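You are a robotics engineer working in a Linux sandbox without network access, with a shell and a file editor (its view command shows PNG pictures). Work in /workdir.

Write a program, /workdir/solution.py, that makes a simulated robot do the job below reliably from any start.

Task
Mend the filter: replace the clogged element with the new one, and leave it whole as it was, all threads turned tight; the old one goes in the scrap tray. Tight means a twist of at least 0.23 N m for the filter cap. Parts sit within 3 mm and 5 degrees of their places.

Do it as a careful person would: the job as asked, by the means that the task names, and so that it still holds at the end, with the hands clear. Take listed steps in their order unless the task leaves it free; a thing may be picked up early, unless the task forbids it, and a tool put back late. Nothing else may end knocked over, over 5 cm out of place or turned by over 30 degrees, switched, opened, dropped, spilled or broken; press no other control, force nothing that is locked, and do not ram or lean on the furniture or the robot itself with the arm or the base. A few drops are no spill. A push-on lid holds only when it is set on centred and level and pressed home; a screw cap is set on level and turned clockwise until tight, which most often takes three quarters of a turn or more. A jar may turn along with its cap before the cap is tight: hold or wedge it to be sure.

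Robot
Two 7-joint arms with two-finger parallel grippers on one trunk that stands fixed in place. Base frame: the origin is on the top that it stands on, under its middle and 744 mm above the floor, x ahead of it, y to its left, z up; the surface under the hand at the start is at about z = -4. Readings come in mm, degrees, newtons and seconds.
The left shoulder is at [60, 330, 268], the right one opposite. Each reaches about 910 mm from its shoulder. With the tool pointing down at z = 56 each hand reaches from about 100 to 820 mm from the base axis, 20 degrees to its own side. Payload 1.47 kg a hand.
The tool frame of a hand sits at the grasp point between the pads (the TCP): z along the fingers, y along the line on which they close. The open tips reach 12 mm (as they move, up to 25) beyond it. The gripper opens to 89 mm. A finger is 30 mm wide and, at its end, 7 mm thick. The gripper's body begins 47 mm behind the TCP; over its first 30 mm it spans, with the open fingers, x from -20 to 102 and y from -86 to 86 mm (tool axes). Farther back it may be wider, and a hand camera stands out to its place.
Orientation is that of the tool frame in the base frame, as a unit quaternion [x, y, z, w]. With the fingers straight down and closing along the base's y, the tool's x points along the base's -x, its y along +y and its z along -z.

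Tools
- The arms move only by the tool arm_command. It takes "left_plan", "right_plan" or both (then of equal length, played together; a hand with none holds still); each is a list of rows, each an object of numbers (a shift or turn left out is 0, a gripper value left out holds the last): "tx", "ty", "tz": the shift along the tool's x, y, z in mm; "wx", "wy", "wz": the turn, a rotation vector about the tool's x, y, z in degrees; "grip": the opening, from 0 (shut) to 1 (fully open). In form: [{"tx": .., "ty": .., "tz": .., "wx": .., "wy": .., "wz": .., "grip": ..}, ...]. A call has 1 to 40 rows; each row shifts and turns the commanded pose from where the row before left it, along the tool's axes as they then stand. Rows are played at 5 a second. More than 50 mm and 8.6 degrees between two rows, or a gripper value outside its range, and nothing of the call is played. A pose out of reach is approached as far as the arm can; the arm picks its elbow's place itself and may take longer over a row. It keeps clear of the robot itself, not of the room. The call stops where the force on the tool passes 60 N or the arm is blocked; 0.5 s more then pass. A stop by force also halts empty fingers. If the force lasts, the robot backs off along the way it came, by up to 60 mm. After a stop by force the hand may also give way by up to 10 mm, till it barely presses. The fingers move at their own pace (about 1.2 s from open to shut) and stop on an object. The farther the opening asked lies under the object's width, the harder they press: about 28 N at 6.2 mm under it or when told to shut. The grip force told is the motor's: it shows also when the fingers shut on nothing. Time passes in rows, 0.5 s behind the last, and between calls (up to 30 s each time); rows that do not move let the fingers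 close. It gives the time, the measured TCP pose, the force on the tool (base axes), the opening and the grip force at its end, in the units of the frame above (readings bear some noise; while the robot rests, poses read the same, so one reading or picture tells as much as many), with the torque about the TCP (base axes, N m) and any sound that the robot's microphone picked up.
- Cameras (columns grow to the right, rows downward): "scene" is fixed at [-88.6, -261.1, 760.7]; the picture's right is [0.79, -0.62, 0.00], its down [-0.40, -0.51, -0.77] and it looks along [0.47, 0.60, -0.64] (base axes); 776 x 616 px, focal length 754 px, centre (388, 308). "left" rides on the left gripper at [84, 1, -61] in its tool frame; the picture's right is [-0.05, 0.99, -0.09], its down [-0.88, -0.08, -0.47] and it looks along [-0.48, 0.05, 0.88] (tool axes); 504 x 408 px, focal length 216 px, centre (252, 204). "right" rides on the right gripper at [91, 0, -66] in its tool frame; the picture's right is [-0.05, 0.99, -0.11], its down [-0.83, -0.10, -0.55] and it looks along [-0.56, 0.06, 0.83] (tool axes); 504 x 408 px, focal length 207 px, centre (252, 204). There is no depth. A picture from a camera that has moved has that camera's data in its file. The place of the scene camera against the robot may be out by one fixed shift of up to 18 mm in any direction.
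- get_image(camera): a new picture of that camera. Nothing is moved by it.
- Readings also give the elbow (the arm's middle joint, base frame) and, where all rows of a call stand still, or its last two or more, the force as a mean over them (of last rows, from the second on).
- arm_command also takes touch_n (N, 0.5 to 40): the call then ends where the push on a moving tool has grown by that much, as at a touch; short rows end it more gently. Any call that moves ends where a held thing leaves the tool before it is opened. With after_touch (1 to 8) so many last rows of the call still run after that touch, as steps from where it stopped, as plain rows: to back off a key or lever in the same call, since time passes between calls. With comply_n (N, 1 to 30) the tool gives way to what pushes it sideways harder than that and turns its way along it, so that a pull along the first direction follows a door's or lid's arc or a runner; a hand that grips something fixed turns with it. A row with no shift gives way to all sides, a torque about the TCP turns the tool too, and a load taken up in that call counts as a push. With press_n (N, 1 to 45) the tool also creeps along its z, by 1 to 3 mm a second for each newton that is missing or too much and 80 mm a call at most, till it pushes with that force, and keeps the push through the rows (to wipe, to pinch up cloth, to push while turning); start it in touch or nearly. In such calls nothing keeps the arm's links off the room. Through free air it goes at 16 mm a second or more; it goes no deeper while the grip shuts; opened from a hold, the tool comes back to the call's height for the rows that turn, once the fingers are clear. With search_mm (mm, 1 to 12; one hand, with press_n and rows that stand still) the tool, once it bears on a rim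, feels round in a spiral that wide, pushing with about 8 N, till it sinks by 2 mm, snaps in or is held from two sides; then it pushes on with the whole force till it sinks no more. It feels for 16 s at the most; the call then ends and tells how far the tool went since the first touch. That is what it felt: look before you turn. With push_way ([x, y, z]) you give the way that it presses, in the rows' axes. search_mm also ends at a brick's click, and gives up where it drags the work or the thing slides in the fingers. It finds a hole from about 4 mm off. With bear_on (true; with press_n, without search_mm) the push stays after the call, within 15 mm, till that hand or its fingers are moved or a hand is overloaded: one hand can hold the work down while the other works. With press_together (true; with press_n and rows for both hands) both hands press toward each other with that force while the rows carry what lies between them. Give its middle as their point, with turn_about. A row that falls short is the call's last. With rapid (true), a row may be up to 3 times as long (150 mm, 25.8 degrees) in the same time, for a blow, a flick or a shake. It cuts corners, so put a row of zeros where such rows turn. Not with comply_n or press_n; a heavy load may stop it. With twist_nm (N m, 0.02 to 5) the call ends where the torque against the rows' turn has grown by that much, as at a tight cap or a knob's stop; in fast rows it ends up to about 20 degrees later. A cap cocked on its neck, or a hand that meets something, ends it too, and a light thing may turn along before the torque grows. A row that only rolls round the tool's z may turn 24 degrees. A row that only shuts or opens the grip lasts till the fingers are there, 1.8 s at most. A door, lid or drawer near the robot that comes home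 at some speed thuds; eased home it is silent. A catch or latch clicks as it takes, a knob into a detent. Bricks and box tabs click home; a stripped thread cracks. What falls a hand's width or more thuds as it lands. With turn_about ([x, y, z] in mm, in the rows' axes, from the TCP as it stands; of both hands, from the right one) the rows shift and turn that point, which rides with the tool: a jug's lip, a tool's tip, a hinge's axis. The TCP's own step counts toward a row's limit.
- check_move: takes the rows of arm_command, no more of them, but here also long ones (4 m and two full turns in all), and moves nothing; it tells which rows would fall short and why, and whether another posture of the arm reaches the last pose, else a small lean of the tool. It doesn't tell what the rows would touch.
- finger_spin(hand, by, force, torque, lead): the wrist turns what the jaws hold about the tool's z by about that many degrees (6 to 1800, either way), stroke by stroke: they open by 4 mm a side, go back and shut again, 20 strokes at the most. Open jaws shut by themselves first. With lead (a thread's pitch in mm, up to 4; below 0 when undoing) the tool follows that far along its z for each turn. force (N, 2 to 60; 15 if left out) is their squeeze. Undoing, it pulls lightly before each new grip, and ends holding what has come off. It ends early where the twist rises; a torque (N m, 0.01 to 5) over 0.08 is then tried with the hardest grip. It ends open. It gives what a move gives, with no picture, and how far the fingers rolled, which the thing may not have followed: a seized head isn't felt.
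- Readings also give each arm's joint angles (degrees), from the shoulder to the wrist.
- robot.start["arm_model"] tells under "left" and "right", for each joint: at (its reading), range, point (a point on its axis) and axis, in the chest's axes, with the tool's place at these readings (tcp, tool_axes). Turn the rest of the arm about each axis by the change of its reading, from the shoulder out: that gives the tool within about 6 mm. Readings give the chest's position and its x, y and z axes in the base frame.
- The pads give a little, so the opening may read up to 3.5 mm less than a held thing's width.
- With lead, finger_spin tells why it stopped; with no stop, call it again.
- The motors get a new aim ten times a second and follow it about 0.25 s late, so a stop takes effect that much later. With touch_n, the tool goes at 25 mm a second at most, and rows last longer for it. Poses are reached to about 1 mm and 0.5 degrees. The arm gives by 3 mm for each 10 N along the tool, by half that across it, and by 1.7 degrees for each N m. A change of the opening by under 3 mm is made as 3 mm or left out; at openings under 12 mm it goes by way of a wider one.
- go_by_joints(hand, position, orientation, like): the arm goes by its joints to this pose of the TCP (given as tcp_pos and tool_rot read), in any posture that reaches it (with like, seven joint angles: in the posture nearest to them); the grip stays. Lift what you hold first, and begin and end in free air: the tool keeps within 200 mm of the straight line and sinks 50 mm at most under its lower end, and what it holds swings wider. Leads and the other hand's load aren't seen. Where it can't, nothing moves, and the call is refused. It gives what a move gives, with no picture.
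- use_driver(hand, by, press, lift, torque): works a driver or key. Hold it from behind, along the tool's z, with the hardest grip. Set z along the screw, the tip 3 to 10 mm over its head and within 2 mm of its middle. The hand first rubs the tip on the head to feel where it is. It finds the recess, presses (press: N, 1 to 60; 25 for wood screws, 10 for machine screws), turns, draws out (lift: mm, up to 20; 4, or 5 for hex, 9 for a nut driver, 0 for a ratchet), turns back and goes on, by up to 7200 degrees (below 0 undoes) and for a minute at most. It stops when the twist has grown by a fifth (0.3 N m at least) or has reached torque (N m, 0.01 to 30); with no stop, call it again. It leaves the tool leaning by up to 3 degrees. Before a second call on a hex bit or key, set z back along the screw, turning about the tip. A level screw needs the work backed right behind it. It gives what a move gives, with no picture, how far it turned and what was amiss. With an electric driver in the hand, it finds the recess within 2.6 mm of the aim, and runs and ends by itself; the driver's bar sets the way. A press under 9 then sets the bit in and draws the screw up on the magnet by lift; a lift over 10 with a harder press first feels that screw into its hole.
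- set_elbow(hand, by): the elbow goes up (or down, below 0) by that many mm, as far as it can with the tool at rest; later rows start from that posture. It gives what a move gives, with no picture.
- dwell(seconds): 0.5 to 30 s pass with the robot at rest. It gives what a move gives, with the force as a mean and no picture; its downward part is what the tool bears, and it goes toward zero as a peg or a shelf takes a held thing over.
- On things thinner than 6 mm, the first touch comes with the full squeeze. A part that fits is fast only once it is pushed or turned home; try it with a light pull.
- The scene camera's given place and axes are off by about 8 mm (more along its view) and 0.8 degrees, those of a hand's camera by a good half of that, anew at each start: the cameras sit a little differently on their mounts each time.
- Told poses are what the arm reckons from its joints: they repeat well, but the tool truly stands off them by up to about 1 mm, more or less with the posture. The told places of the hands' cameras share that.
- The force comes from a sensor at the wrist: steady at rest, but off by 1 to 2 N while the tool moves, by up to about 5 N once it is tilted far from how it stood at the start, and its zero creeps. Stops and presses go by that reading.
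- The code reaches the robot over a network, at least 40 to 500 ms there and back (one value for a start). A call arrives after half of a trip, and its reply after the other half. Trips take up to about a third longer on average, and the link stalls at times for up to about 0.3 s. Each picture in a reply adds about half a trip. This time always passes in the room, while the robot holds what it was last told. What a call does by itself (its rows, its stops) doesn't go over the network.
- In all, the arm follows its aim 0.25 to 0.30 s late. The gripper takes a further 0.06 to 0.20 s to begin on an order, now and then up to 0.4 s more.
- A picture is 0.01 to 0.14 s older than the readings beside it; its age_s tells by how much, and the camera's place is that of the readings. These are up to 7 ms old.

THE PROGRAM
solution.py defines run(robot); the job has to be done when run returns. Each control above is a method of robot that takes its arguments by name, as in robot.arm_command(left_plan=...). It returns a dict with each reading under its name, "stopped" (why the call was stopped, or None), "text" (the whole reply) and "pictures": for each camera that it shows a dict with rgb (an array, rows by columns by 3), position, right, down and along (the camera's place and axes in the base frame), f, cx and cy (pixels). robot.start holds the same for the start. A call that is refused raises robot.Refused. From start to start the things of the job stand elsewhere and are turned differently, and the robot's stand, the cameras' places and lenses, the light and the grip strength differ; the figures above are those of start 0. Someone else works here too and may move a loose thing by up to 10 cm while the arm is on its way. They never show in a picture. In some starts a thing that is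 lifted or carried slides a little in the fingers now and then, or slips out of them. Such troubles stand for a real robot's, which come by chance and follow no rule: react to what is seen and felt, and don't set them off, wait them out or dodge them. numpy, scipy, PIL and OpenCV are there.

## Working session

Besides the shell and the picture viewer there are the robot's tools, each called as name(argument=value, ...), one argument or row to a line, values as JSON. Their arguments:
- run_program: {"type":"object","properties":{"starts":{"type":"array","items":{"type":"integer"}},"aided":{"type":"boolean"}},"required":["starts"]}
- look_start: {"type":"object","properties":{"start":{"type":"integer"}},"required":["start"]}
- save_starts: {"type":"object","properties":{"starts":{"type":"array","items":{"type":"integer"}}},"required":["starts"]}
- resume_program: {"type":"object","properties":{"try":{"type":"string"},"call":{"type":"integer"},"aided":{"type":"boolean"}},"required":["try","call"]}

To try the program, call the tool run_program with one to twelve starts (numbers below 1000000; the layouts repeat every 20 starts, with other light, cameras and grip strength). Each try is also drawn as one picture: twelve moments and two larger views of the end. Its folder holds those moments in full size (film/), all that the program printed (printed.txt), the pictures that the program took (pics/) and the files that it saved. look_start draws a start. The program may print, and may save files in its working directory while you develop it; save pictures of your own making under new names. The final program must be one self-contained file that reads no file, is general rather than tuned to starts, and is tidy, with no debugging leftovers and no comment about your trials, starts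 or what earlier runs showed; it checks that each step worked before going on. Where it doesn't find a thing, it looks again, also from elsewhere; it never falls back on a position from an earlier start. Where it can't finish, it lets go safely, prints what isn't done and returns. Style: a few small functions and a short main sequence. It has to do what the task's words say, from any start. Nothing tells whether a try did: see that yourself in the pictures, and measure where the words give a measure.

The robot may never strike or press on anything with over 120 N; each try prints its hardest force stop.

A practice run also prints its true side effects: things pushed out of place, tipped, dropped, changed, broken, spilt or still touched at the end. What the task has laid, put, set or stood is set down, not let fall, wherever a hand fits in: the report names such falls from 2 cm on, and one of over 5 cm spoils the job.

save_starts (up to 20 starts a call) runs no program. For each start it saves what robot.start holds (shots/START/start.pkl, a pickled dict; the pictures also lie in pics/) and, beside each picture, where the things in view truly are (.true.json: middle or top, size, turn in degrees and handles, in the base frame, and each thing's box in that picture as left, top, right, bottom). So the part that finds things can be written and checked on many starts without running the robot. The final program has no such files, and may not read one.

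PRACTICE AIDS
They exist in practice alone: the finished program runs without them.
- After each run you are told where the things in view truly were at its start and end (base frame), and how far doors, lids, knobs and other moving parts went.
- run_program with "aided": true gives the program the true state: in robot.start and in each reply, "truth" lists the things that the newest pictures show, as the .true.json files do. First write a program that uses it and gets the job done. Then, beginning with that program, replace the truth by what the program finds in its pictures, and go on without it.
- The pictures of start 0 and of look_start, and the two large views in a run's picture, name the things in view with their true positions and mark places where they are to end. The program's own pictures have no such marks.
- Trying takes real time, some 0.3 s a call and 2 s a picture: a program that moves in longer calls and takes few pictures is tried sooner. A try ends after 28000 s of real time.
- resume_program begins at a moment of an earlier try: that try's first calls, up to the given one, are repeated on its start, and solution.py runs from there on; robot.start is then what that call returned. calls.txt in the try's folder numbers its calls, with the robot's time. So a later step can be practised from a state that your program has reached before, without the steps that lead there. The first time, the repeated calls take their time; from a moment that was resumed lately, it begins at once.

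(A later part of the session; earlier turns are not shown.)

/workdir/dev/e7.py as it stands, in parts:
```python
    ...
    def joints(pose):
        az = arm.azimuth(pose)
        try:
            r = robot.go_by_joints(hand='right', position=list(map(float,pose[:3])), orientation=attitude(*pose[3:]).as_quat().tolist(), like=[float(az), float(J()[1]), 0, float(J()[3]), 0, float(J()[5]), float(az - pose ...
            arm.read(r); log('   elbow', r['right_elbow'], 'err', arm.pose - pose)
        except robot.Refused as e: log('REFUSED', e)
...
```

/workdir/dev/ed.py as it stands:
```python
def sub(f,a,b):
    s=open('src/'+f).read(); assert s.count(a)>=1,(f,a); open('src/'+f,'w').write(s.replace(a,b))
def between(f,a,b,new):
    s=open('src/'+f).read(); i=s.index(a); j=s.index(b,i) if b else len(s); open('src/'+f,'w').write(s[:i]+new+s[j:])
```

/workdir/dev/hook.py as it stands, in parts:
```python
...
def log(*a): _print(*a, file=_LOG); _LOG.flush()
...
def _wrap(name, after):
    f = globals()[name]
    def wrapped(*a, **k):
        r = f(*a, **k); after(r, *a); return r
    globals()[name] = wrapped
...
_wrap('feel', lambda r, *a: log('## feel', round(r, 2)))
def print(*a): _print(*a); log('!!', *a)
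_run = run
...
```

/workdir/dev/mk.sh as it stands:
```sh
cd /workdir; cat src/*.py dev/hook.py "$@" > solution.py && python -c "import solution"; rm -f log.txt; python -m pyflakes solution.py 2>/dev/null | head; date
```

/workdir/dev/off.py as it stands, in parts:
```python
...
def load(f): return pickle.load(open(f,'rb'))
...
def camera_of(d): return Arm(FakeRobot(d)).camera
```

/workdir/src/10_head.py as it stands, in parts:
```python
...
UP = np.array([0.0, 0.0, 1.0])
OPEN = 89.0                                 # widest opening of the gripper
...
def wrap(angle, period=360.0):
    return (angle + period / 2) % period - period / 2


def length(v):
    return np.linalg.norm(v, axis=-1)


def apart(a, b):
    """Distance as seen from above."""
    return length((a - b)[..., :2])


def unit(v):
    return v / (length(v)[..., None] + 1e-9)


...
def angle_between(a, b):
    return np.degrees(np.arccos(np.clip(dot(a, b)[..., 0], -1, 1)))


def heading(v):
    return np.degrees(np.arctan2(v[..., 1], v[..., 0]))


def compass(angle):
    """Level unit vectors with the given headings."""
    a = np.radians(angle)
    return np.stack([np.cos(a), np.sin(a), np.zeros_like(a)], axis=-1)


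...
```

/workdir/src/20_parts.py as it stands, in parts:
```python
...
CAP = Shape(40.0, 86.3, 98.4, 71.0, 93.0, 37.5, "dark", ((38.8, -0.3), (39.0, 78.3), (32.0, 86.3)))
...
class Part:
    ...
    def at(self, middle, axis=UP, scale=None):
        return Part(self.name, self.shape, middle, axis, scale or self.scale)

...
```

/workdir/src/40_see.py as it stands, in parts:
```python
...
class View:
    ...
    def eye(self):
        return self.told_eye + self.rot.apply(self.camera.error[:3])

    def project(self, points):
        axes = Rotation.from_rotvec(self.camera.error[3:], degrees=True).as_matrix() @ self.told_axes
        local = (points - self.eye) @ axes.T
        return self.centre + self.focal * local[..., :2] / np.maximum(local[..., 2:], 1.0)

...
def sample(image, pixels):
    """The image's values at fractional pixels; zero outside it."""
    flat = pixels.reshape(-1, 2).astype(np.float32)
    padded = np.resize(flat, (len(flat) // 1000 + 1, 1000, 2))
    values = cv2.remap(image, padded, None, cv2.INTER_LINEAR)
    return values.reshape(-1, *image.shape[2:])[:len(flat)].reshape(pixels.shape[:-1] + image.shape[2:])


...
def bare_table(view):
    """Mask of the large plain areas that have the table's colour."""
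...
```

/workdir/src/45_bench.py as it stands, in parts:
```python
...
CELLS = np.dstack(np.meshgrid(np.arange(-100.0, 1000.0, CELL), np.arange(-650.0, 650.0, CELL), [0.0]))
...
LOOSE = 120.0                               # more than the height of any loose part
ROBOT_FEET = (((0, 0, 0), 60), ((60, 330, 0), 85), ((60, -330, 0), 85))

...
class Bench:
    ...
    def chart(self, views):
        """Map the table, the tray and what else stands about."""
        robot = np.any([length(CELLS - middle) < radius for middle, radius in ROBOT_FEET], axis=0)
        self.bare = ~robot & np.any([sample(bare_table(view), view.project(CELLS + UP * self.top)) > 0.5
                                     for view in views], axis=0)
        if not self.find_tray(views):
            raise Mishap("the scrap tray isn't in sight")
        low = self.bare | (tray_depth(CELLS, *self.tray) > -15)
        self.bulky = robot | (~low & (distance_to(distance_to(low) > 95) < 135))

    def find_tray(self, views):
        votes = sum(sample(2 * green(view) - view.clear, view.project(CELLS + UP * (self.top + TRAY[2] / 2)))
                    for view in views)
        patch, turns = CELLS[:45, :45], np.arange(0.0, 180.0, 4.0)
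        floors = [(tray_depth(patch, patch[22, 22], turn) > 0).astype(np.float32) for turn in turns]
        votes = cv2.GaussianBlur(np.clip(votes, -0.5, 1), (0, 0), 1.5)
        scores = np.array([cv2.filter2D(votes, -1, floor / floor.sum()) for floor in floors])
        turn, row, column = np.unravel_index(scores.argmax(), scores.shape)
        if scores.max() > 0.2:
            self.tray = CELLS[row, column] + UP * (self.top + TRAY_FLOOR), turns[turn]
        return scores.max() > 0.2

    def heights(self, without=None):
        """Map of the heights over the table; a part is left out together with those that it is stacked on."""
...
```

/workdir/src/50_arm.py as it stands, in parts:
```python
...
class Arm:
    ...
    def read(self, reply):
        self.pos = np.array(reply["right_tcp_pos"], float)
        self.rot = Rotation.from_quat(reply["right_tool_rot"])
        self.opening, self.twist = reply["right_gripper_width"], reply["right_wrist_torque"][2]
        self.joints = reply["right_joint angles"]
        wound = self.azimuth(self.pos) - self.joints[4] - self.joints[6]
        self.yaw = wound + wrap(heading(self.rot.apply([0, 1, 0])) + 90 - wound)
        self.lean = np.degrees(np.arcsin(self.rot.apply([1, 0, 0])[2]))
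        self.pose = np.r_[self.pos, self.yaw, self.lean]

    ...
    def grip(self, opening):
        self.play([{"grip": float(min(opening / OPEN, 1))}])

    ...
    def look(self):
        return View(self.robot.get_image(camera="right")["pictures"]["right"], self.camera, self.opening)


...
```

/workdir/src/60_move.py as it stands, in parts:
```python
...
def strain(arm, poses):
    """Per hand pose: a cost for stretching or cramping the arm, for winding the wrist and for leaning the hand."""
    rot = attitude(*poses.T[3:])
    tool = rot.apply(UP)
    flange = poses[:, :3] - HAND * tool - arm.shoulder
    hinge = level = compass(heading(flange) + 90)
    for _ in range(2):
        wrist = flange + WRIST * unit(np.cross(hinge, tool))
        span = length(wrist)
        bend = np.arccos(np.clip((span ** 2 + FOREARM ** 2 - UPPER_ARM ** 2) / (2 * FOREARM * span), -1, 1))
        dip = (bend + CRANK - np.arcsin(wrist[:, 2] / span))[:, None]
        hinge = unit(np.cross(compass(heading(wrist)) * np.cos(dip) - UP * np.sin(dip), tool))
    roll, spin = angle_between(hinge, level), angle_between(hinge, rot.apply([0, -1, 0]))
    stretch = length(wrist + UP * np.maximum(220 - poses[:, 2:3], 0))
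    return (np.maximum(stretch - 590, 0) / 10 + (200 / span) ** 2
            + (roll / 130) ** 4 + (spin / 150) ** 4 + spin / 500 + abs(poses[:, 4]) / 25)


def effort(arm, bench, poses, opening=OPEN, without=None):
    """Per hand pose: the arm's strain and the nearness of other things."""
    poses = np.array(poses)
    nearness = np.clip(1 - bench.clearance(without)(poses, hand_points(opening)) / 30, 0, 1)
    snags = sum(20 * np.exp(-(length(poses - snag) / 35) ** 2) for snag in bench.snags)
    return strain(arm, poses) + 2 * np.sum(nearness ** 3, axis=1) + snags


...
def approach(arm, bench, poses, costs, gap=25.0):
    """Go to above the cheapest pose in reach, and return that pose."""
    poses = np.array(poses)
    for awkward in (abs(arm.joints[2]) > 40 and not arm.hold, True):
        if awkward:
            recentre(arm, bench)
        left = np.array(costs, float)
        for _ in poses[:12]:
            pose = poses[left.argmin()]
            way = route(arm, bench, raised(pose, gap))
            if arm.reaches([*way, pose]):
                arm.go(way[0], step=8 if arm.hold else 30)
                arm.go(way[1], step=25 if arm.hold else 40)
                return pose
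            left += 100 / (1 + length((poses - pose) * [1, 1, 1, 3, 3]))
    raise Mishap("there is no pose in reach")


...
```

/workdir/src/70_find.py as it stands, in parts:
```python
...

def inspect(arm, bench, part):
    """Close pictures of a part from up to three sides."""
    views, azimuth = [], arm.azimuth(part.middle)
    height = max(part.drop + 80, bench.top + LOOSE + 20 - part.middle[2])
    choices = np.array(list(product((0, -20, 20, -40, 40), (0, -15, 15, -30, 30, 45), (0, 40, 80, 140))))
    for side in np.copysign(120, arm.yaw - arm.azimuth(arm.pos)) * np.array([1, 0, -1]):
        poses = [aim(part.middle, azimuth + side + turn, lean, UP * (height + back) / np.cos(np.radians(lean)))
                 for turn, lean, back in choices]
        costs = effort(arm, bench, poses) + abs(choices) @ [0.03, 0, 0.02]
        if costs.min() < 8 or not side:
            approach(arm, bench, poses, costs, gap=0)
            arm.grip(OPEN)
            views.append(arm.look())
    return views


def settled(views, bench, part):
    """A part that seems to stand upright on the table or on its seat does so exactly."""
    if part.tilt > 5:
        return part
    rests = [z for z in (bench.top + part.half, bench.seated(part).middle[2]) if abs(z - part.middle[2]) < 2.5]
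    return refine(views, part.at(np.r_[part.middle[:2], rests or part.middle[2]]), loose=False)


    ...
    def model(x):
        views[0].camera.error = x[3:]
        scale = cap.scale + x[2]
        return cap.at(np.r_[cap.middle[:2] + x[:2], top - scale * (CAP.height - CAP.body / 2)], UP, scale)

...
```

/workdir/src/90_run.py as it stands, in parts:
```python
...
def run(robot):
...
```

```bash
cd /workdir; cat > dev/ev.sh <<'E'
# events of a run, short
grep -E '^(##|!!)' runs/$1/log.txt | grep -v '## located' | sed -E 's/## (agree )?(persist\.)?//; s/ s [0-9.]+//; s/\.0([],])/\1/g; s/ +/ /g' | uniq | cut -c1-150
E
cat > dev/lg.sh <<'E'
# calls from..to of a run
awk -v a=$2 -v b=$3 '$1+0==a{p=1} $1+0>b{p=0} p' runs/$1/log.txt | grep -v 'every row is in reach' | sed -E 's/right hand would fall short//; s/stopped in row/STOP/; s/\(right hand\)//' | cut -c1-${4:-170}
E
bash dev/ev.sh 015_start2; bash dev/ev.sh 015_start12 | tail -18;  grep -B4 'fell short' runs/015_start12/log.txt | cut -c1-300; bash dev/lg.sh 015_start12 470 499 | cut -d' ' -f1,2,4-
```

```text
feel -4.76
feel 166.74
take_stock.measure_filter cap foot [240.88 88.33 63.66] tilt 0.0 A 0.83 | true ([240, 88], [62, 166], 0)
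stock cap foot [240.88 88.33 63.66] tilt 0.0 top -4.758639865002145 cam [-0.49 0.22 0.96 0.24 0.04 0.4 ] | true ([240, 88], [62, 166], 0)
stock new element foot [254.93 216.04 -4.89] tilt 5.1 | true ([248, 217], [-6, 75], 0)
!! Trying again: stopped in row 6 (right hand): the held thing left the tool; the commanded pose is now the measured one
park.locate cap foot [241.43 88.17 70.3 ] tilt 0.5 A 0.83 | true ([240, 88], [69, 173], 0)
lower -0.22 [ 0.22 1.26 -0.22]
park.locate cap foot [340.51 -69. -4.45] tilt 0.0 A 0.91 | true ([340, -69], [-6, 98], 0)
park.locate retainer foot [240.92 88.07 127.69] tilt 1.2 A 0.95 | true ([240, 88], [127, 141], 0)
lower -0.7 [ 0.25 0.73 -0.7 ]
park.locate retainer foot [360.49 210.45 -4.03] tilt 1.6 A 0.97 | true ([360, 210], [-6, 8], 0)
park.locate strainer foot [241.04 88.33 115.11] tilt 0.4 A 0.88 | true ([240, 88], [114, 132], 0)
lower -0.57 [ 1.65 0.09 -0.57]
park.locate strainer foot [ 360.73 -189.72 -5.44] tilt 0.4 A 0.94 | true ([360, -190], [-6, 12], 0)
scrap.locate clogged element foot [241.13 88.66 39.79] tilt 0.4 A 0.86 | true ([240, 88], [39, 120], 0)
lower -1.0 [-0.4 0.41 -1. ]
scrap.locate clogged element foot [ 169.84 -174.7 -1.09] tilt 0.1 A 0.78 | true ([169, -175], [-2, 79], 0)
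install.locate new element foot [248.68 217.14 -4.11] tilt 0.1 A 0.94 | true ([248, 217], [-6, 75], 0)
lower -0.1 [-0.06 0.17 -0.1 ]
install.locate new element foot [241.22 88.7 39.91] tilt 0.2 A 0.92 | true ([241, 89], [39, 120], 0)
install.locate strainer foot [ 360.73 -189.83 -5.22] tilt 0.3 A 0.93 | true ([360, -190], [-6, 12], 0)
lower 0.87 [0.62 0.71 0.87]
install.locate strainer foot [241.49 88.7 115.31] tilt 0.2 A 0.90 | true ([241, 89], [114, 132], 0)
install.locate retainer foot [360.62 210.41 -4.24] tilt 1.0 A 0.96 | true ([360, 210], [-6, 8], 0)
lower 0.5 [-0.14 -0.1 0.5 ]
install.locate retainer foot [241.23 88.12 127.68] tilt 0.5 A 0.95 | true ([241, 88], [127, 141], 0)
install.locate cap foot [340.24 -68.85 -4.5 ] tilt 0.1 A 0.91 | true ([340, -69], [-6, 98], 0)
lower 0.32 [-0.24 0.15 0.32]
install.locate cap foot [241.19 88.44 70.49] tilt 0.4 A 0.88 | true ([240, 88], [69, 173], 0)
feel 164.24
!! The filter is mended.
scrap.locate clogged element foot [250.54 159.18 33.21] tilt 0.3 A 0.82 | true ([250, 160], [33, 106], 0)
lower 0.11 [0.16 1.07 0.11]
scrap.locate clogged element foot [141.02 39.8 -2.66] tilt 0.4 A 0.78 | true ([140, 41], [-3, 70], 0)
!! Trying again: the arm fell short
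install.locate new element foot [236.67 342.77 -6.93] tilt 0.1 A 0.95 | true ([237, 343], [-7, 66], 0)
lower 0.09 [-0.45 0.3 0.09]
install.locate new element foot [250.84 159.86 33.25] tilt 0.3 A 0.86 | true ([250, 160], [33, 106], 0)
install.locate strainer foot [ 521.09 -130.63 -6.33] tilt 1.2 A 0.95 | true ([520, -129], [-7, 9], 0)
lower 0.31 [-0.12 0.59 0.31]
install.locate strainer foot [250.27 159.72 101.17] tilt 0.1 A 0.89 | true ([250, 160], [101, 117], 0)
install.locate retainer foot [440.62 -70.36 -6.6 ] tilt 2.5 A 0.95 | true ([440, -70], [-7, 5], 0)
lower 0.66 [0.51 0.18 0.66]
install.locate retainer foot [250.62 158.62 112.45] tilt 0.7 A 0.96 | true ([250, 159], [113, 125], 0)
install.locate cap foot [360.45 29.48 -6.39] tilt 0.1 A 0.80 | true ([360, 30], [-7, 87], 0)
lower 1.07 [-0.54 -0.31 1.07]
install.locate cap foot [250.79 159.44 61.78] tilt 0.4 A 0.86 | true ([250, 160], [61, 155], 0)
feel 145.24
!! The filter is mended.
262 install.locate.inspect PIC
263 inspect.approach.reaches CHECK every row is in reach
264 locate.inspect.approach t 415.8 [207.5, 235.5, 293.7] F [-1.3, -1.0, -2.6] Tz -0.1 w 88.7 0.0 j [25, 22, 70, 99, 128, -36, -137]  
265 locate.inspect.approach t 417.5 [215.5, 245.2, 293.1] F [-1.1, -0.4, -1.2] Tz -0.03 w 88.7 0.0 j [60, 44, 53, 60, 120, -76, -117]  {'right hand out of reach, approached as far as the arm can': 'row 5 (row 5: the arm would meet the other arm; short by 1.0 mm and 3.0 degrees)'}
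!! Trying again: the arm fell short
470 take_head.grips.grip 783.6 [250.0, 159.7, 165.9] F [0.1, 0.3, -1.0] Tz -0.01 w 32.9 28.0 j [47, 15, 24, 110, -7, 56, -115]  
471 screw_on.turn_cap.roll 789.4 [249.8, 159.8, 163.8] F [0.2, 1.5, -1.4] Tz 0.0 w 32.9 28.0 j [71, 14, -2, 110, 1, 56, 120]  
472 screw_on.take_head.grip 790.6 [249.9, 159.5, 163.6] F [-0.2, -0.2, -1.2] Tz 0.01 w 56.1 0.1 j [71, 14, -2, 110, 0, 55, 120]  
473 screw_on.take_head.roll 793.9 [249.9, 159.3, 163.4] F [-0.4, -0.4, -1.4] Tz 0.03 w 55.5 0.1 j [46, 15, 24, 110, -7, 56, -115]  
474 persist.screw_on.take_head 794.9 [250.9, 160.0, 163.5] F [-0.2, -0.2, -1.3] Tz 0.01 w 56.1 0.0 j [46, 16, 24, 110, -7, 56, -115]  
475 take_head.grips.grip 796.3 [250.9, 160.0, 163.7] F [-0.1, -1.1, -0.6] Tz 0.01 w 32.9 28.2 j [46, 15, 24, 110, -7, 56, -115]  
476 screw_on.turn_cap.roll 801.3 [249.4, 160.6, 161.9] F [-2.4, -0.5, 1.7] Tz 0.03 w 32.9 28.1 j [71, 14, -2, 110, 1, 56, 120]  
477 screw_on.take_head.grip 802.6 [250.7, 160.2, 161.5] F [-0.1, -0.3, -1.1] Tz 0.0 w 55.5 0.0 j [71, 14, -2, 110, 0, 55, 120]  
478 screw_on.take_head.roll 805.6 [249.9, 160.0, 161.3] F [-0.2, -0.3, -1.1] Tz 0.01 w 56.1 0.0 j [46, 16, 25, 110, -8, 56, -114]  
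479 persist.screw_on.take_head 806.6 [250.9, 158.9, 161.4] F [-0.2, -0.2, -1.1] Tz 0.01 w 55.5 0.0 j [46, 16, 25, 110, -8, 56, -114]  
480 take_head.grips.grip 808.1 [251.0, 160.0, 161.4] F [0.0, 2.3, -1.0] Tz 0.01 w 32.9 28.0 j [46, 16, 25, 110, -8, 56, -114]  
481 screw_on.turn_cap.roll 812.4 [248.8, 160.1, 159.9] F [-1.3, -0.6, -1.0] Tz -0.15 w 32.9 27.6 j [67, 15, 2, 110, -1, 55, 85] STOP 19 : the torque grew by the amoun 
482 screw_on.take_head.grip 813.6 [248.8, 160.1, 159.8] F [-0.2, -0.3, -1.0] Tz 0.01 w 55.5 0.1 j [67, 15, 3, 110, -1, 55, 84]  
483 screw_on.take_head.roll 816.5 [248.4, 160.2, 160.0] F [-0.3, -0.5, -1.2] Tz 0.02 w 55.5 0.1 j [45, 16, 26, 110, -8, 56, -114]  
484 persist.screw_on.take_head 817.5 [250.9, 159.2, 159.8] F [-0.2, -0.4, -0.9] Tz 0.0 w 55.5 0.0 j [45, 16, 26, 111, -8, 55, -114]  
485 take_head.grips.grip 818.9 [250.8, 159.9, 159.9] F [-0.2, -0.2, -1.1] Tz 0.01 w 37.5 27.9 j [45, 16, 26, 111, -8, 55, -114]  
486 screw_on.turn_cap.roll 822.7 [250.7, 159.8, 159.8] F [0.4, -0.4, -1.2] Tz 0.24 w 37.5 26.9 j [46, 16, 25, 111, -8, 55, -107]  
487 screw_on.turn_cap.roll 826.2 [250.7, 159.7, 159.8] F [-0.1, -0.5, -1.1] Tz 0.03 w 37.5 26.8 j [46, 16, 24, 111, -8, 55, -101] STOP 14 : the torque grew by the amoun
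488 persist.screw_on.grip 827.4 [250.7, 159.7, 159.7] F [-0.2, -0.6, -1.3] Tz 0.0 w 55.2 0.0 j [46, 16, 24, 111, -8, 55, -101]  
489 persist.screw_on.rise 829.0 [250.3, 159.4, 200.2] F [-0.1, -0.5, -1.0] Tz 0.0 w 55.2 0.0 j [46, 13, 25, 107, -6, 62, -102]  
491 screw_on.feel.approach 830.2 [250.3, 159.4, 199.9] F [-0.2, -0.6, -0.9] Tz 0.0 w 55.2 0.0 j [46, 13, 25, 107, -6, 62, -102]  
492 screw_on.feel.approach 833.8 [250.8, 159.9, 188.8] F [0.0, -0.6, -1.2] Tz 0.01 w 55.2 0.1 j [54, 13, 16, 108, -4, 59, 3]  
493 screw_on.feel.grip 835.5 [250.9, 159.9, 188.8] F [-0.1, -0.7, -1.2] Tz 0.01 w 0.0 22.9 j [54, 13, 16, 108, -4, 59, 3]  
494 persist.screw_on.feel 836.5 [250.4, 159.3, 187.8] F [0.0, -0.5, -1.2] Tz 0.01 w 0.0 22.7 j [54, 13, 16, 108, -4, 60, 3]  
495 screw_on.feel.rise 840.0 [250.1, 159.6, 169.5] F [0.0, -0.8, -0.6] Tz 0.01 w 0.0 22.4 j [54, 14, 16, 109, -5, 57, 4] STOP 14 : the force on the tool change 
496 screw_on.feel.rise 841.5 [250.4, 159.5, 199.7] F [0.0, -0.4, -1.2] Tz 0.0 w 0.0 22.7 j [54, 12, 16, 107, -4, 62, 3]  
497 screw_on.feel.grip 843.5 [250.7, 159.5, 199.3] F [0.0, -0.3, -1.1] Tz 0.01 w 88.7 0.0 j [54, 12, 16, 107, -4, 61, 3]  
## feel
498 persist.withdraw.rise 845.3 [249.7, 159.8, 300.3] F [0.0, -0.5, -1.3] Tz 0.0 w 88.7 0.1 j [53, 10, 17, 94, -3, 77, 3]  
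499 persist.withdraw.grip 846.1 [249.8, 159.6, 299.9] F [0.1, -0.5, -1.2] Tz 0.0 w 88.7 0.0 j [53, 10, 17, 94, -3, 77, 3]  
!! The is mended.
```

View /workdir/runs/015_start2/film.png

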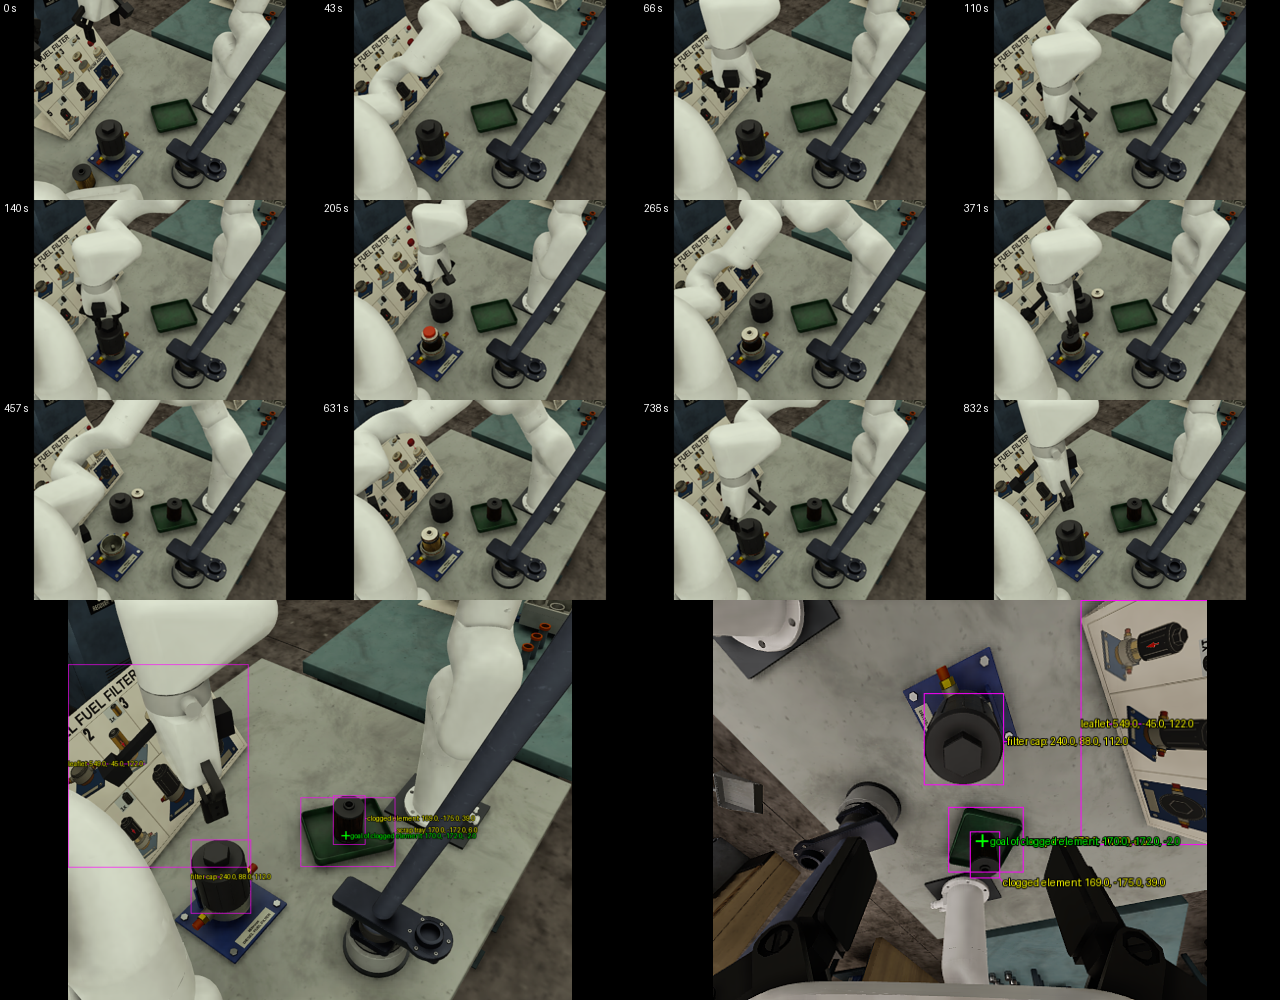

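```bash
cd /workdir && bash dev/lg.sh 015_start12 248 300 230 | grep -v '\.grip ' | sed -E 's/ F \[.*\] Tz.* j / /'
```

```text
249 locate.inspect.approach t 395.1 [162.8, 20.1, 145.8] [70, -16, -3, 150, 20, 43, 96]  
250 locate.inspect.approach t 398.9 [146.7, 70.7, 144.8] [76, 6, 2, 122, 0, 67, 0]  
252 scrap.locate.inspect PIC
254 locate.inspect.approach t 401.7 [146.3, 71.0, 260.5] [74, 0, 4, 110, 0, 85, 0]  
255 locate.inspect.approach t 405.7 [169.9, 50.7, 259.4] [84, -8, -16, 119, 10, 78, -132]  
257 scrap.locate.inspect PIC
## agree persist.scrap.locate clogged element foot [141.02  39.8   -2.66] tilt 0.4 s 0.946 A 0.78 | true ([140.0, 41.0], [-3.0, 70.0], 0)
## located clogged element foot [141.    40.16  -2.66] tilt 0.0 s 0.946 | true ([140.0, 41.0], [-3.0, 70.0], 0)
259 locate.inspect.approach t 408.2 [169.9, 50.6, 259.3] [84, -8, -16, 119, 10, 78, -132]  
260 locate.inspect.approach t 412.2 [207.4, 236.1, 134.9] [103, 21, -21, 116, 132, 0, -121]  
262 install.locate.inspect PIC
264 locate.inspect.approach t 415.8 [207.5, 235.5, 293.7] [25, 22, 70, 99, 128, -36, -137]  
265 locate.inspect.approach t 417.5 [215.5, 245.2, 293.1] [60, 44, 53, 60, 120, -76, -117]  {'right hand out of reach, approached as far as the arm can': 'row 5 (row 5: the arm would meet
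!! Trying again: the arm fell short
267 inspect.approach.recentre t 421.6 [310.1, -19.8, 349.9] [5, 28, 73, 79, 153, -91, -157]  
268 approach.recentre.unwind t 428.4 [310.3, -20.6, 349.7] [49, -16, 2, 113, 0, 82, -1]  
270 locate.inspect.approach t 429.6 [310.2, -20.2, 349.6] [49, -16, 2, 113, 0, 82, -1]  
271 locate.inspect.approach t 434.0 [244.1, 282.8, 135.5] [66, 24, 7, 111, 29, 19, 132]  
273 install.locate.inspect PIC
275 locate.inspect.approach t 437.3 [244.2, 282.9, 294.1] [69, 12, 2, 101, 18, 40, 144]  
276 locate.inspect.approach t 442.8 [208.9, 235.7, 293.9] [71, -3, 5, 130, 2, 7, -2]  
278 install.locate.inspect PIC
## agree persist.install.locate new element foot [236.67 342.77  -6.93] tilt 0.1 s 0.946 A 0.95 | true ([237.0, 343.0], [-7.0, 66.0], 0)
## located new element foot [236.61 342.71  -6.86] tilt 0.0 s 0.946 | true ([237.0, 343.0], [-7.0, 66.0], 0)
280 install.pick.approach t 445.3 [208.8, 235.8, 293.8] [70, -3, 5, 130, 2, 7, -2]  
281 install.pick.approach t 447.1 [236.2, 339.3, 273.0] [73, 34, 2, 68, 3, 64, -17]  
283 install.pick.close_on t 456.9 [236.0, 337.3, 78.2] [71, 43, 4, 85, 2, 38, -18]  
284 install.pick.close_on t 458.0 [236.0, 337.6, 73.5] [71, 43, 4, 85, 2, 37, -18]  
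285 install.pick.close_on t 460.0 [237.0, 339.9, 56.6] [71, 45, 4, 85, 2, 36, -18]  
288 install.carry_to.approach t 465.9 [236.7, 340.6, 176.4] [72, 36, 3, 79, 3, 50, -18]  
289 install.carry_to.approach t 468.3 [250.2, 156.7, 176.4] [70, 4, -1, 126, 0, 35, -1]  
291 persist.install.check_hold PIC
292 persist.install.lower t 472.9 [249.0, 156.8, 115.9] [70, 10, -1, 129, 0, 25, 0]  
293 persist.install.lower t 476.2 [248.8, 157.2, 96.3] [69, 13, 0, 130, 0, 22, 0] STOP 13 : the force on the tool change 
## lower 0.09 [-0.45  0.3   0.09]
295 persist.install.release t 479.0 [246.6, 152.0, 135.6] [69, 7, 0, 130, 0, 28, 0]  
297 locate.inspect.approach t 480.2 [246.6, 152.0, 157.3] [69, 5, 0, 129, 0, 31, 0]  
298 locate.inspect.approach t 484.3 [250.5, 159.9, 181.1] [75, 13, -6, 108, 2, 59, 119]  
300 install.locate.inspect PIC
```

```bash
cd /workdir && python - <<'E'
exec(open('dev/ed.py').read())
f='60_move.py'
sub(f,"    return (np.maximum(stretch - 590, 0) / 10 + (200 / span) ** 2\n","    return (np.maximum(stretch - 590, 0) / 10 + (200 / span) ** 2 + (20 / (angle_between(forearm, tool) + 5)) ** 2\n")
sub(f,"abs(arm.joints[2]) > 40 and not arm.hold","arm.awkward and not arm.hold")
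sub('50_arm.py','''        self.joints = reply["right_joint angles"]
        wound = self.azimuth(self.pos) - self.joints[4] - self.joints[6]
''','''        joints = reply["right_joint angles"]
        self.awkward = abs(joints[2]) > 40 or abs(joints[4]) > 120 or joints[5] < 5
        wound = self.azimuth(self.pos) - joints[4] - joints[6]
''')
f='70_find.py'
between(f,"def inspect","def settled",'''def inspect(arm, bench, part):
    """Close pictures of a part from three sides."""
    views, azimuth = [], arm.azimuth(part.middle)
    above = np.r_[part.middle[:2], max(part.middle[2] + part.drop + 80, bench.top + LOOSE + 15)]
    changes = np.array(list(product((0, 50, -50, -100, -150), (0, 50, -50), (0, 40, 80, 140), (0, 20, -20, 40, -40))))
    places = above + changes[:, :3] @ [compass(azimuth), compass(azimuth + 90), UP]
    for side in np.copysign(120, arm.yaw - arm.azimuth(arm.pos)) * np.array([1, 0, -1]):
        poses = np.c_[places, azimuth + side + changes[:, 3], np.zeros(len(places))]
        approach(arm, bench, poses, effort(arm, bench, poses) + abs(changes).sum(axis=1) / 40, gap=0)
        if arm.opening < OPEN - 3:
            arm.grip(OPEN)
        views.append(arm.look())
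    bench.update_bare(views)
    return views


''')
f='45_bench.py'
sub(f,"    def find_tray(self",'''    def update_bare(self, views):
        """Renew the map of free table as far as these pictures show it."""
        cells = CELLS + UP * self.top
        shown = [(sample(view.clear, view.project(cells)) > 0.99) & (apart(cells, view.eye) < 1.5 * view.eye[2])
                 for view in views]
        bare = [sample(bare_table(view), view.project(cells)) > 0.5 for view in views]
        self.bare = ~ROBOT_FEET & (np.any(bare, axis=0) | self.bare & ~np.any(shown, axis=0))

    def find_tray(self''')
between(f,"        robot = np.any(","        if not self.find_tray","        self.update_bare(views)\n")
sub(f,"self.bulky = robot |","self.bulky = ROBOT_FEET |")
sub(f,"ROBOT_FEET = (((0, 0, 0), 60), ((60, 330, 0), 85), ((60, -330, 0), 85))","ROBOT_FEET = (length(CELLS) < 60) | (length(CELLS - [60, 330, 0]) < 85) | (length(CELLS - [60, -330, 0]) < 85)")
s=open('dev/hook.py').read()
s=s.replace("def print(*a)","""def _map(r, arm, bench, *a):
    h = bench.heights(); im = np.dstack([bench.bare * 120, bench.bare * 120 + np.sqrt(h) * 9 * ~bench.bulky, bench.bare * 120 + np.sqrt(h) * 7]).astype(np.uint8)
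    cv2.imwrite(f'map{arm.robot.n:03d}.png', im)
_wrap('handy_places', _map)
def print(*a)""")
open('dev/hook.py','w').write(s)
E
bash dev/mk.sh; rm -rf runs/009_* runs/00[2-7]_*; df -h /workdir | tail -1; du -sh runs/015_start2
```

```text
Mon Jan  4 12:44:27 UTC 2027
/dev/vda        252G  2.0G   80G   3% /
70M	runs/015_start2
```

run_program(
  starts=[1,3,4,5,7,9,11,13,15,17],
  aided=true,
)

```text
start 1: the program ran to its end; ended at 24 s after 12 calls; force stops 0; side effects: none; picture: runs/016_start1/film.png
truly, at the start (base frame, mm): new element middle [220.0, 249.0, 37.0], turned -85.0 degrees; filter cap middle [245.0, 57.0, 109.0], turned -93.0 degrees; diesel scrap top [258.0, -142.0, 3.0], turned -64.0 degrees; leaflet middle [534.0, -79.0, 135.0], turned -99.0 degrees; scrap tray middle [258.0, -142.0, 11.0], turned -64.0 degrees
truly, at the end (base frame, mm): new element middle [220.0, 249.0, 37.0], turned -85.0 degrees; filter cap middle [245.0, 57.0, 109.0], turned -93.0 degrees; diesel scrap top [258.0, -142.0, 3.0], turned -64.0 degrees; leaflet middle [534.0, -79.0, 135.0], turned -99.0 degrees
CRASH NameError("name 'forearm' is not defined")

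start 3: the program ran to its end; ended at 20 s after 12 calls; force stops 0; side effects: none; picture: runs/016_start3/film.png
truly, at the start (base frame, mm): new element middle [204.0, 47.0, 33.0], turned 153.0 degrees; filter cap middle [318.0, -91.0, 113.0], turned -129.0 degrees; diesel scrap top [164.0, -174.0, -5.0], turned -53.0 degrees; leaflet middle [545.0, -92.0, 120.0], turned -107.0 degrees
truly, at the end (base frame, mm): new element middle [204.0, 47.0, 33.0], turned 153.0 degrees; filter cap middle [318.0, -91.0, 113.0], turned -129.0 degrees; diesel scrap top [164.0, -174.0, -5.0], turned -53.0 degrees; leaflet middle [545.0, -92.0, 120.0], turned -107.0 degrees
CRASH NameError("name 'forearm' is not defined")

start 4: the program ran to its end; ended at 16 s after 12 calls; force stops 0; side effects: none; picture: runs/016_start4/film.png
truly, at the start (base frame, mm): new element middle [117.0, 116.0, 28.0], turned 55.0 degrees; filter cap middle [274.0, 120.0, 96.0], turned -86.0 degrees; diesel scrap top [135.0, -2.0, -3.0], turned -95.0 degrees; leaflet middle [491.0, 187.0, 130.0], turned -90.0 degrees
truly, at the end (base frame, mm): new element middle [117.0, 116.0, 28.0], turned 55.0 degrees; filter cap middle [274.0, 120.0, 96.0], turned -86.0 degrees; diesel scrap top [135.0, -2.0, -3.0], turned -95.0 degrees
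CRASH NameError("name 'forearm' is not defined")

start 5: the program ran to its end; ended at 19 s after 12 calls; force stops 0; side effects: none; picture: runs/016_start5/film.png
truly, at the start (base frame, mm): new element middle [352.0, 145.0, 32.0], turned -95.0 degrees; filter cap middle [311.0, 35.0, 102.0], turned -81.0 degrees; diesel scrap top [257.0, -143.0, -1.0], turned -96.0 degrees; scrap tray middle [257.0, -143.0, 8.0], turned -96.0 degrees; leaflet middle [612.0, 63.0, 119.0], turned -68.0 degrees
truly, at the end (base frame, mm): new element middle [352.0, 145.0, 32.0], turned -95.0 degrees; filter cap middle [311.0, 35.0, 102.0], turned -81.0 degrees; diesel scrap top [257.0, -143.0, -1.0], turned -96.0 degrees; leaflet middle [612.0, 63.0, 119.0], turned -68.0 degrees
CRASH NameError("name 'forearm' is not defined")

start 7: the program ran to its end; ended at 19 s after 12 calls; force stops 0; side effects: none; picture: runs/016_start7/film.png
truly, at the start (base frame, mm): new element middle [291.0, 237.0, 36.0], turned -55.0 degrees; filter cap middle [293.0, 33.0, 113.0], turned -93.0 degrees; diesel scrap top [175.0, -171.0, 0.0], turned -69.0 degrees; leaflet middle [506.0, 109.0, 132.0], turned -91.0 degrees; scrap tray middle [175.0, -171.0, 8.0], turned -69.0 degrees
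truly, at the end (base frame, mm): new element middle [291.0, 237.0, 36.0], turned -55.0 degrees; filter cap middle [293.0, 33.0, 113.0], turned -93.0 degrees; diesel scrap top [175.0, -171.0, 0.0], turned -69.0 degrees; leaflet middle [506.0, 109.0, 132.0], turned -91.0 degrees
CRASH NameError("name 'forearm' is not defined")

start 9: the program ran to its end; ended at 17 s after 12 calls; force stops 0; side effects: none; picture: runs/016_start9/film.png
truly, at the start (base frame, mm): new element middle [291.0, 277.0, 32.0], turned -120.0 degrees; filter cap middle [258.0, 139.0, 106.0], turned -88.0 degrees; diesel scrap top [160.0, -12.0, -2.0], turned -104.0 degrees; leaflet middle [500.0, 159.0, 133.0], turned -92.0 degrees; scrap tray middle [160.0, -12.0, 6.0], turned -104.0 degrees
truly, at the end (base frame, mm): new element middle [291.0, 277.0, 32.0], turned -120.0 degrees; filter cap middle [258.0, 139.0, 106.0], turned -88.0 degrees; diesel scrap top [160.0, -12.0, -2.0], turned -104.0 degrees
CRASH NameError("name 'forearm' is not defined")

start 11: the program ran to its end; ended at 22 s after 12 calls; force stops 0; side effects: none; picture: runs/016_start11/film.png
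truly, at the start (base frame, mm): new element middle [418.0, -11.0, 33.0], turned 7.0 degrees; filter cap middle [535.0, 25.0, 107.0], turned 111.0 degrees; diesel scrap top [798.0, -21.0, -1.0], turned -35.0 degrees
truly, at the end (base frame, mm): new element middle [418.0, -11.0, 33.0], turned 7.0 degrees; filter cap middle [535.0, 25.0, 107.0], turned 111.0 degrees; diesel scrap top [798.0, -21.0, -1.0], turned -35.0 degrees
CRASH NameError("name 'forearm' is not defined")

start 13: the program ran to its end; ended at 18 s after 12 calls; force stops 0; side effects: none; picture: runs/016_start13/film.png
truly, at the start (base frame, mm): new element middle [178.0, 124.0, 38.0], turned 15.0 degrees; filter cap middle [243.0, 20.0, 113.0], turned 31.0 degrees; diesel scrap top [118.0, -168.0, 3.0], turned -94.0 degrees; leaflet middle [523.0, 116.0, 130.0], turned -107.0 degrees
truly, at the end (base frame, mm): new element middle [178.0, 124.0, 38.0], turned 15.0 degrees; filter cap middle [243.0, 20.0, 113.0], turned 31.0 degrees; diesel scrap top [118.0, -168.0, 3.0], turned -94.0 degrees; leaflet middle [523.0, 116.0, 130.0], turned -107.0 degrees
CRASH NameError("name 'forearm' is not defined")

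start 15: the program ran to its end; ended at 17 s after 12 calls; force stops 0; side effects: none; picture: runs/016_start15/film.png
truly, at the start (base frame, mm): new element middle [256.0, 356.0, 28.0], turned -51.0 degrees; filter cap middle [278.0, 147.0, 98.0], turned 122.0 degrees; diesel scrap top [375.0, -18.0, -4.0], turned -80.0 degrees; scrap tray middle [375.0, -18.0, 4.0], turned -80.0 degrees; leaflet middle [580.0, 102.0, 116.0], turned -92.0 degrees
truly, at the end (base frame, mm): new element middle [256.0, 356.0, 28.0], turned -51.0 degrees; filter cap middle [278.0, 147.0, 98.0], turned 122.0 degrees; diesel scrap top [375.0, -18.0, -4.0], turned -80.0 degrees; leaflet middle [580.0, 102.0, 116.0], turned -92.0 degrees; scrap tray middle [375.0, -18.0, 4.0], turned -80.0 degrees
CRASH NameError("name 'forearm' is not defined")

start 17: the program ran to its end; ended at 18 s after 12 calls; force stops 0; side effects: none; picture: runs/016_start17/film.png
truly, at the start (base frame, mm): new element middle [163.0, 180.0, 31.0], turned -108.0 degrees; filter cap middle [314.0, 94.0, 105.0], turned -93.0 degrees; diesel scrap top [287.0, -111.0, -4.0], turned -119.0 degrees; leaflet middle [565.0, -48.0, 119.0], turned -82.0 degrees; scrap tray middle [287.0, -111.0, 4.0], turned -119.0 degrees
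truly, at the end (base frame, mm): new element middle [163.0, 180.0, 31.0], turned -108.0 degrees; filter cap middle [314.0, 94.0, 105.0], turned -93.0 degrees; diesel scrap top [287.0, -111.0, -4.0], turned -119.0 degrees; leaflet middle [565.0, -48.0, 119.0], turned -82.0 degrees
CRASH NameError("name 'forearm' is not defined")
```

```bash
cd /workdir && rm -rf runs/016_* && python - <<'E'
exec(open('dev/ed.py').read())
sub('60_move.py',"        hinge = unit(np.cross(compass(heading(wrist)) * np.cos(dip) - UP * np.sin(dip), tool))","        forearm = compass(heading(wrist)) * np.cos(dip) - UP * np.sin(dip)\n        hinge = unit(np.cross(forearm, tool))")
E
cat > dev/smoke.py <<'E'
# crude fake robot: only meant to run through the code paths
exec(open('/workdir/dev/off.py').read())
import builtins, symtable
def names(t):
    for s in t.get_symbols():
        if s.is_global() and s.is_referenced() and s.get_name() not in globals() and not hasattr(builtins,s.get_name()): print('UNDEFINED',s.get_name(),t.get_name())
    for c in t.get_children(): names(c)
names(symtable.symtable(src,'s','exec'))
D='/workdir/runs/015_start2'; PS=[load(f) for f in sorted(glob.glob(D+'/*.pkl'))[:14]]
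rng=np.random.default_rng(int(sys.argv[1]) if len(sys.argv)>1 else 0)
def frames():
    f=sys._getframe(1); out={}
    while f: out.setdefault(f.f_code.co_name,f.f_locals); f=f.f_back
    return out
class Fake:
    class Refused(Exception): pass
    def __init__(s):
        s.start=load(D+'/start.pk'); s.r=dict(s.start); s.cam=camera_of(D); s.k=0; s.n=0
        s.p=np.array(s.r['right_tcp_pos']); s.R=Rotation.from_quat(s.r['right_tool_rot']); s.yaw=180
    def out(s,stop=None):
        s.n+=1; j=[0,0,0,90,0,60,heading(s.p-[60,-330,0])-s.yaw]
        s.r.update({'right_tcp_pos':list(s.p),'right_tool_rot':s.R.as_quat(),'stopped':stop,'right_joint angles':j,'text':'every row is in reach'}); return dict(s.r)
    def check_move(s,right_plan): assert len(right_plan)<=40; return s.out()
    def dwell(s,seconds): return s.out()
    def go_by_joints(s,hand,position,orientation,like=None):
        if hand=='right': s.p=np.array(position); s.R=Rotation.from_quat(orientation); s.yaw=like[0]-like[6]
        return s.out()
    def arm_command(s,right_plan,**g):
        F=frames(); assert 0<len(right_plan)<=40
        for i,r in enumerate(right_plan):
            t=np.array([r.get(k,0) for k in('tx','ty','tz')],float); w=np.array([r.get(k,0) for k in('wx','wy','wz')],float)
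            assert length(t)<=50 and (length(w)<=8.6 or length(w)<=24 and not w[:2].any())
            s.p=s.p+s.R.apply(t); s.R=s.R*Rotation.from_rotvec(w,degrees=True); s.yaw+=wrap(heading(s.R.apply([0,1,0]))+90-s.yaw)
            if 'grip' in r:
                assert 0<=r['grip']<=1
                s.r['right_gripper_width']=F['grips']['part'].width*(rng.random()>.08) if 'grips' in F else r['grip']*89
            if 'touch_n' in g and 'feel' in F and s.p[2]<24.3+(-5 if apart(s.p,np.array([240,88,0]))>40 else 166.7 if 'take_stock' in F else 164): return s.out('asked')
            if 'touch_n' in g and 'lower' in F and s.p[2]<F['lower']['pose'][2]+1+5*(rng.random()<.08): return s.out('asked')
        return s.out('asked' if ('twist_nm' in g and g['twist_nm']<1 or 'unscrew' in F and 'rise' in F) and rng.random()<.5 else None)
    def get_image(s,camera):
        F=frames()
        if 'survey' in F: s.k+=1; p=PS[(s.k-1)%4]
        else:
            A=s.R.apply(s.cam.axes); p=dict(PS[13],position=s.p+s.R.apply(s.cam.place),right=A[0],down=A[1],along=A[2])
        return dict(s.out(),pictures={'right':p})
def over(name,g):
    f=globals()[name]; globals()[name]=lambda *a,**k: g(f(*a,**k),*a,**k)
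_fit=fit
fit=lambda views,model,spread,reaches=0: (_fit(views,model,spread,(3,)),model(np.zeros(len(spread))))[1]
_bm=best_match
best_match=lambda views,part,m,a,loose=True: _bm(views,part,m,a,loose) if 'take_stock' in frames() and 'calibrate' not in frames() else part
over('agreement',lambda r,*a: .9 if rng.random()>.08 or 'take_stock' in frames() else .1)
over('best_fit',lambda r,v,g,*a: g[0].at(g[0].middle,UP if rng.random()>.1 or g[0].shape is CAP else compass(40.)) if 'locate' in frames() else g[0])
R=Fake(); run(R); print(R.n,'calls')
E
time python dev/smoke.py | sort | uniq -c; bash dev/mk.sh
```

```text
      1 331 calls
      1 Not done: put the clogged element in the scrap tray; fit the new element; refit the strainer; refit the retainer; set the cap on; screw the cap tight
      1 Trying again: the cap isn't between the fingers
      1 Trying again: the clogged element slipped out
      1 Trying again: the retainer slipped out
      1 Trying again: the strainer slipped out
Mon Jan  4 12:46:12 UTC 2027
real	0m9.738s
user	0m9.885s
sys	0m0.251s
```

```bash
cd /workdir && sed -i 's/^R=Fake(); run(R)/_ft=Bench.find_tray\nBench.find_tray=lambda s,v: _ft(s,v) if len(v)==4 else rng.random()>.3\nR=Fake(); run(R)/' dev/smoke.py && python dev/smoke.py | sort | uniq -c; python dev/smoke.py 1 | sort | uniq -c
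```

```text
      1 469 calls
      1 The filter is mended.
      1 Trying again: the cap isn't between the fingers
      1 Trying again: the retainer slipped out
      1 Trying again: the strainer slipped out
      1 523 calls
      1 The filter is mended.
      1 Trying again: the clogged element slipped out
      1 Trying again: the new element slipped out
```

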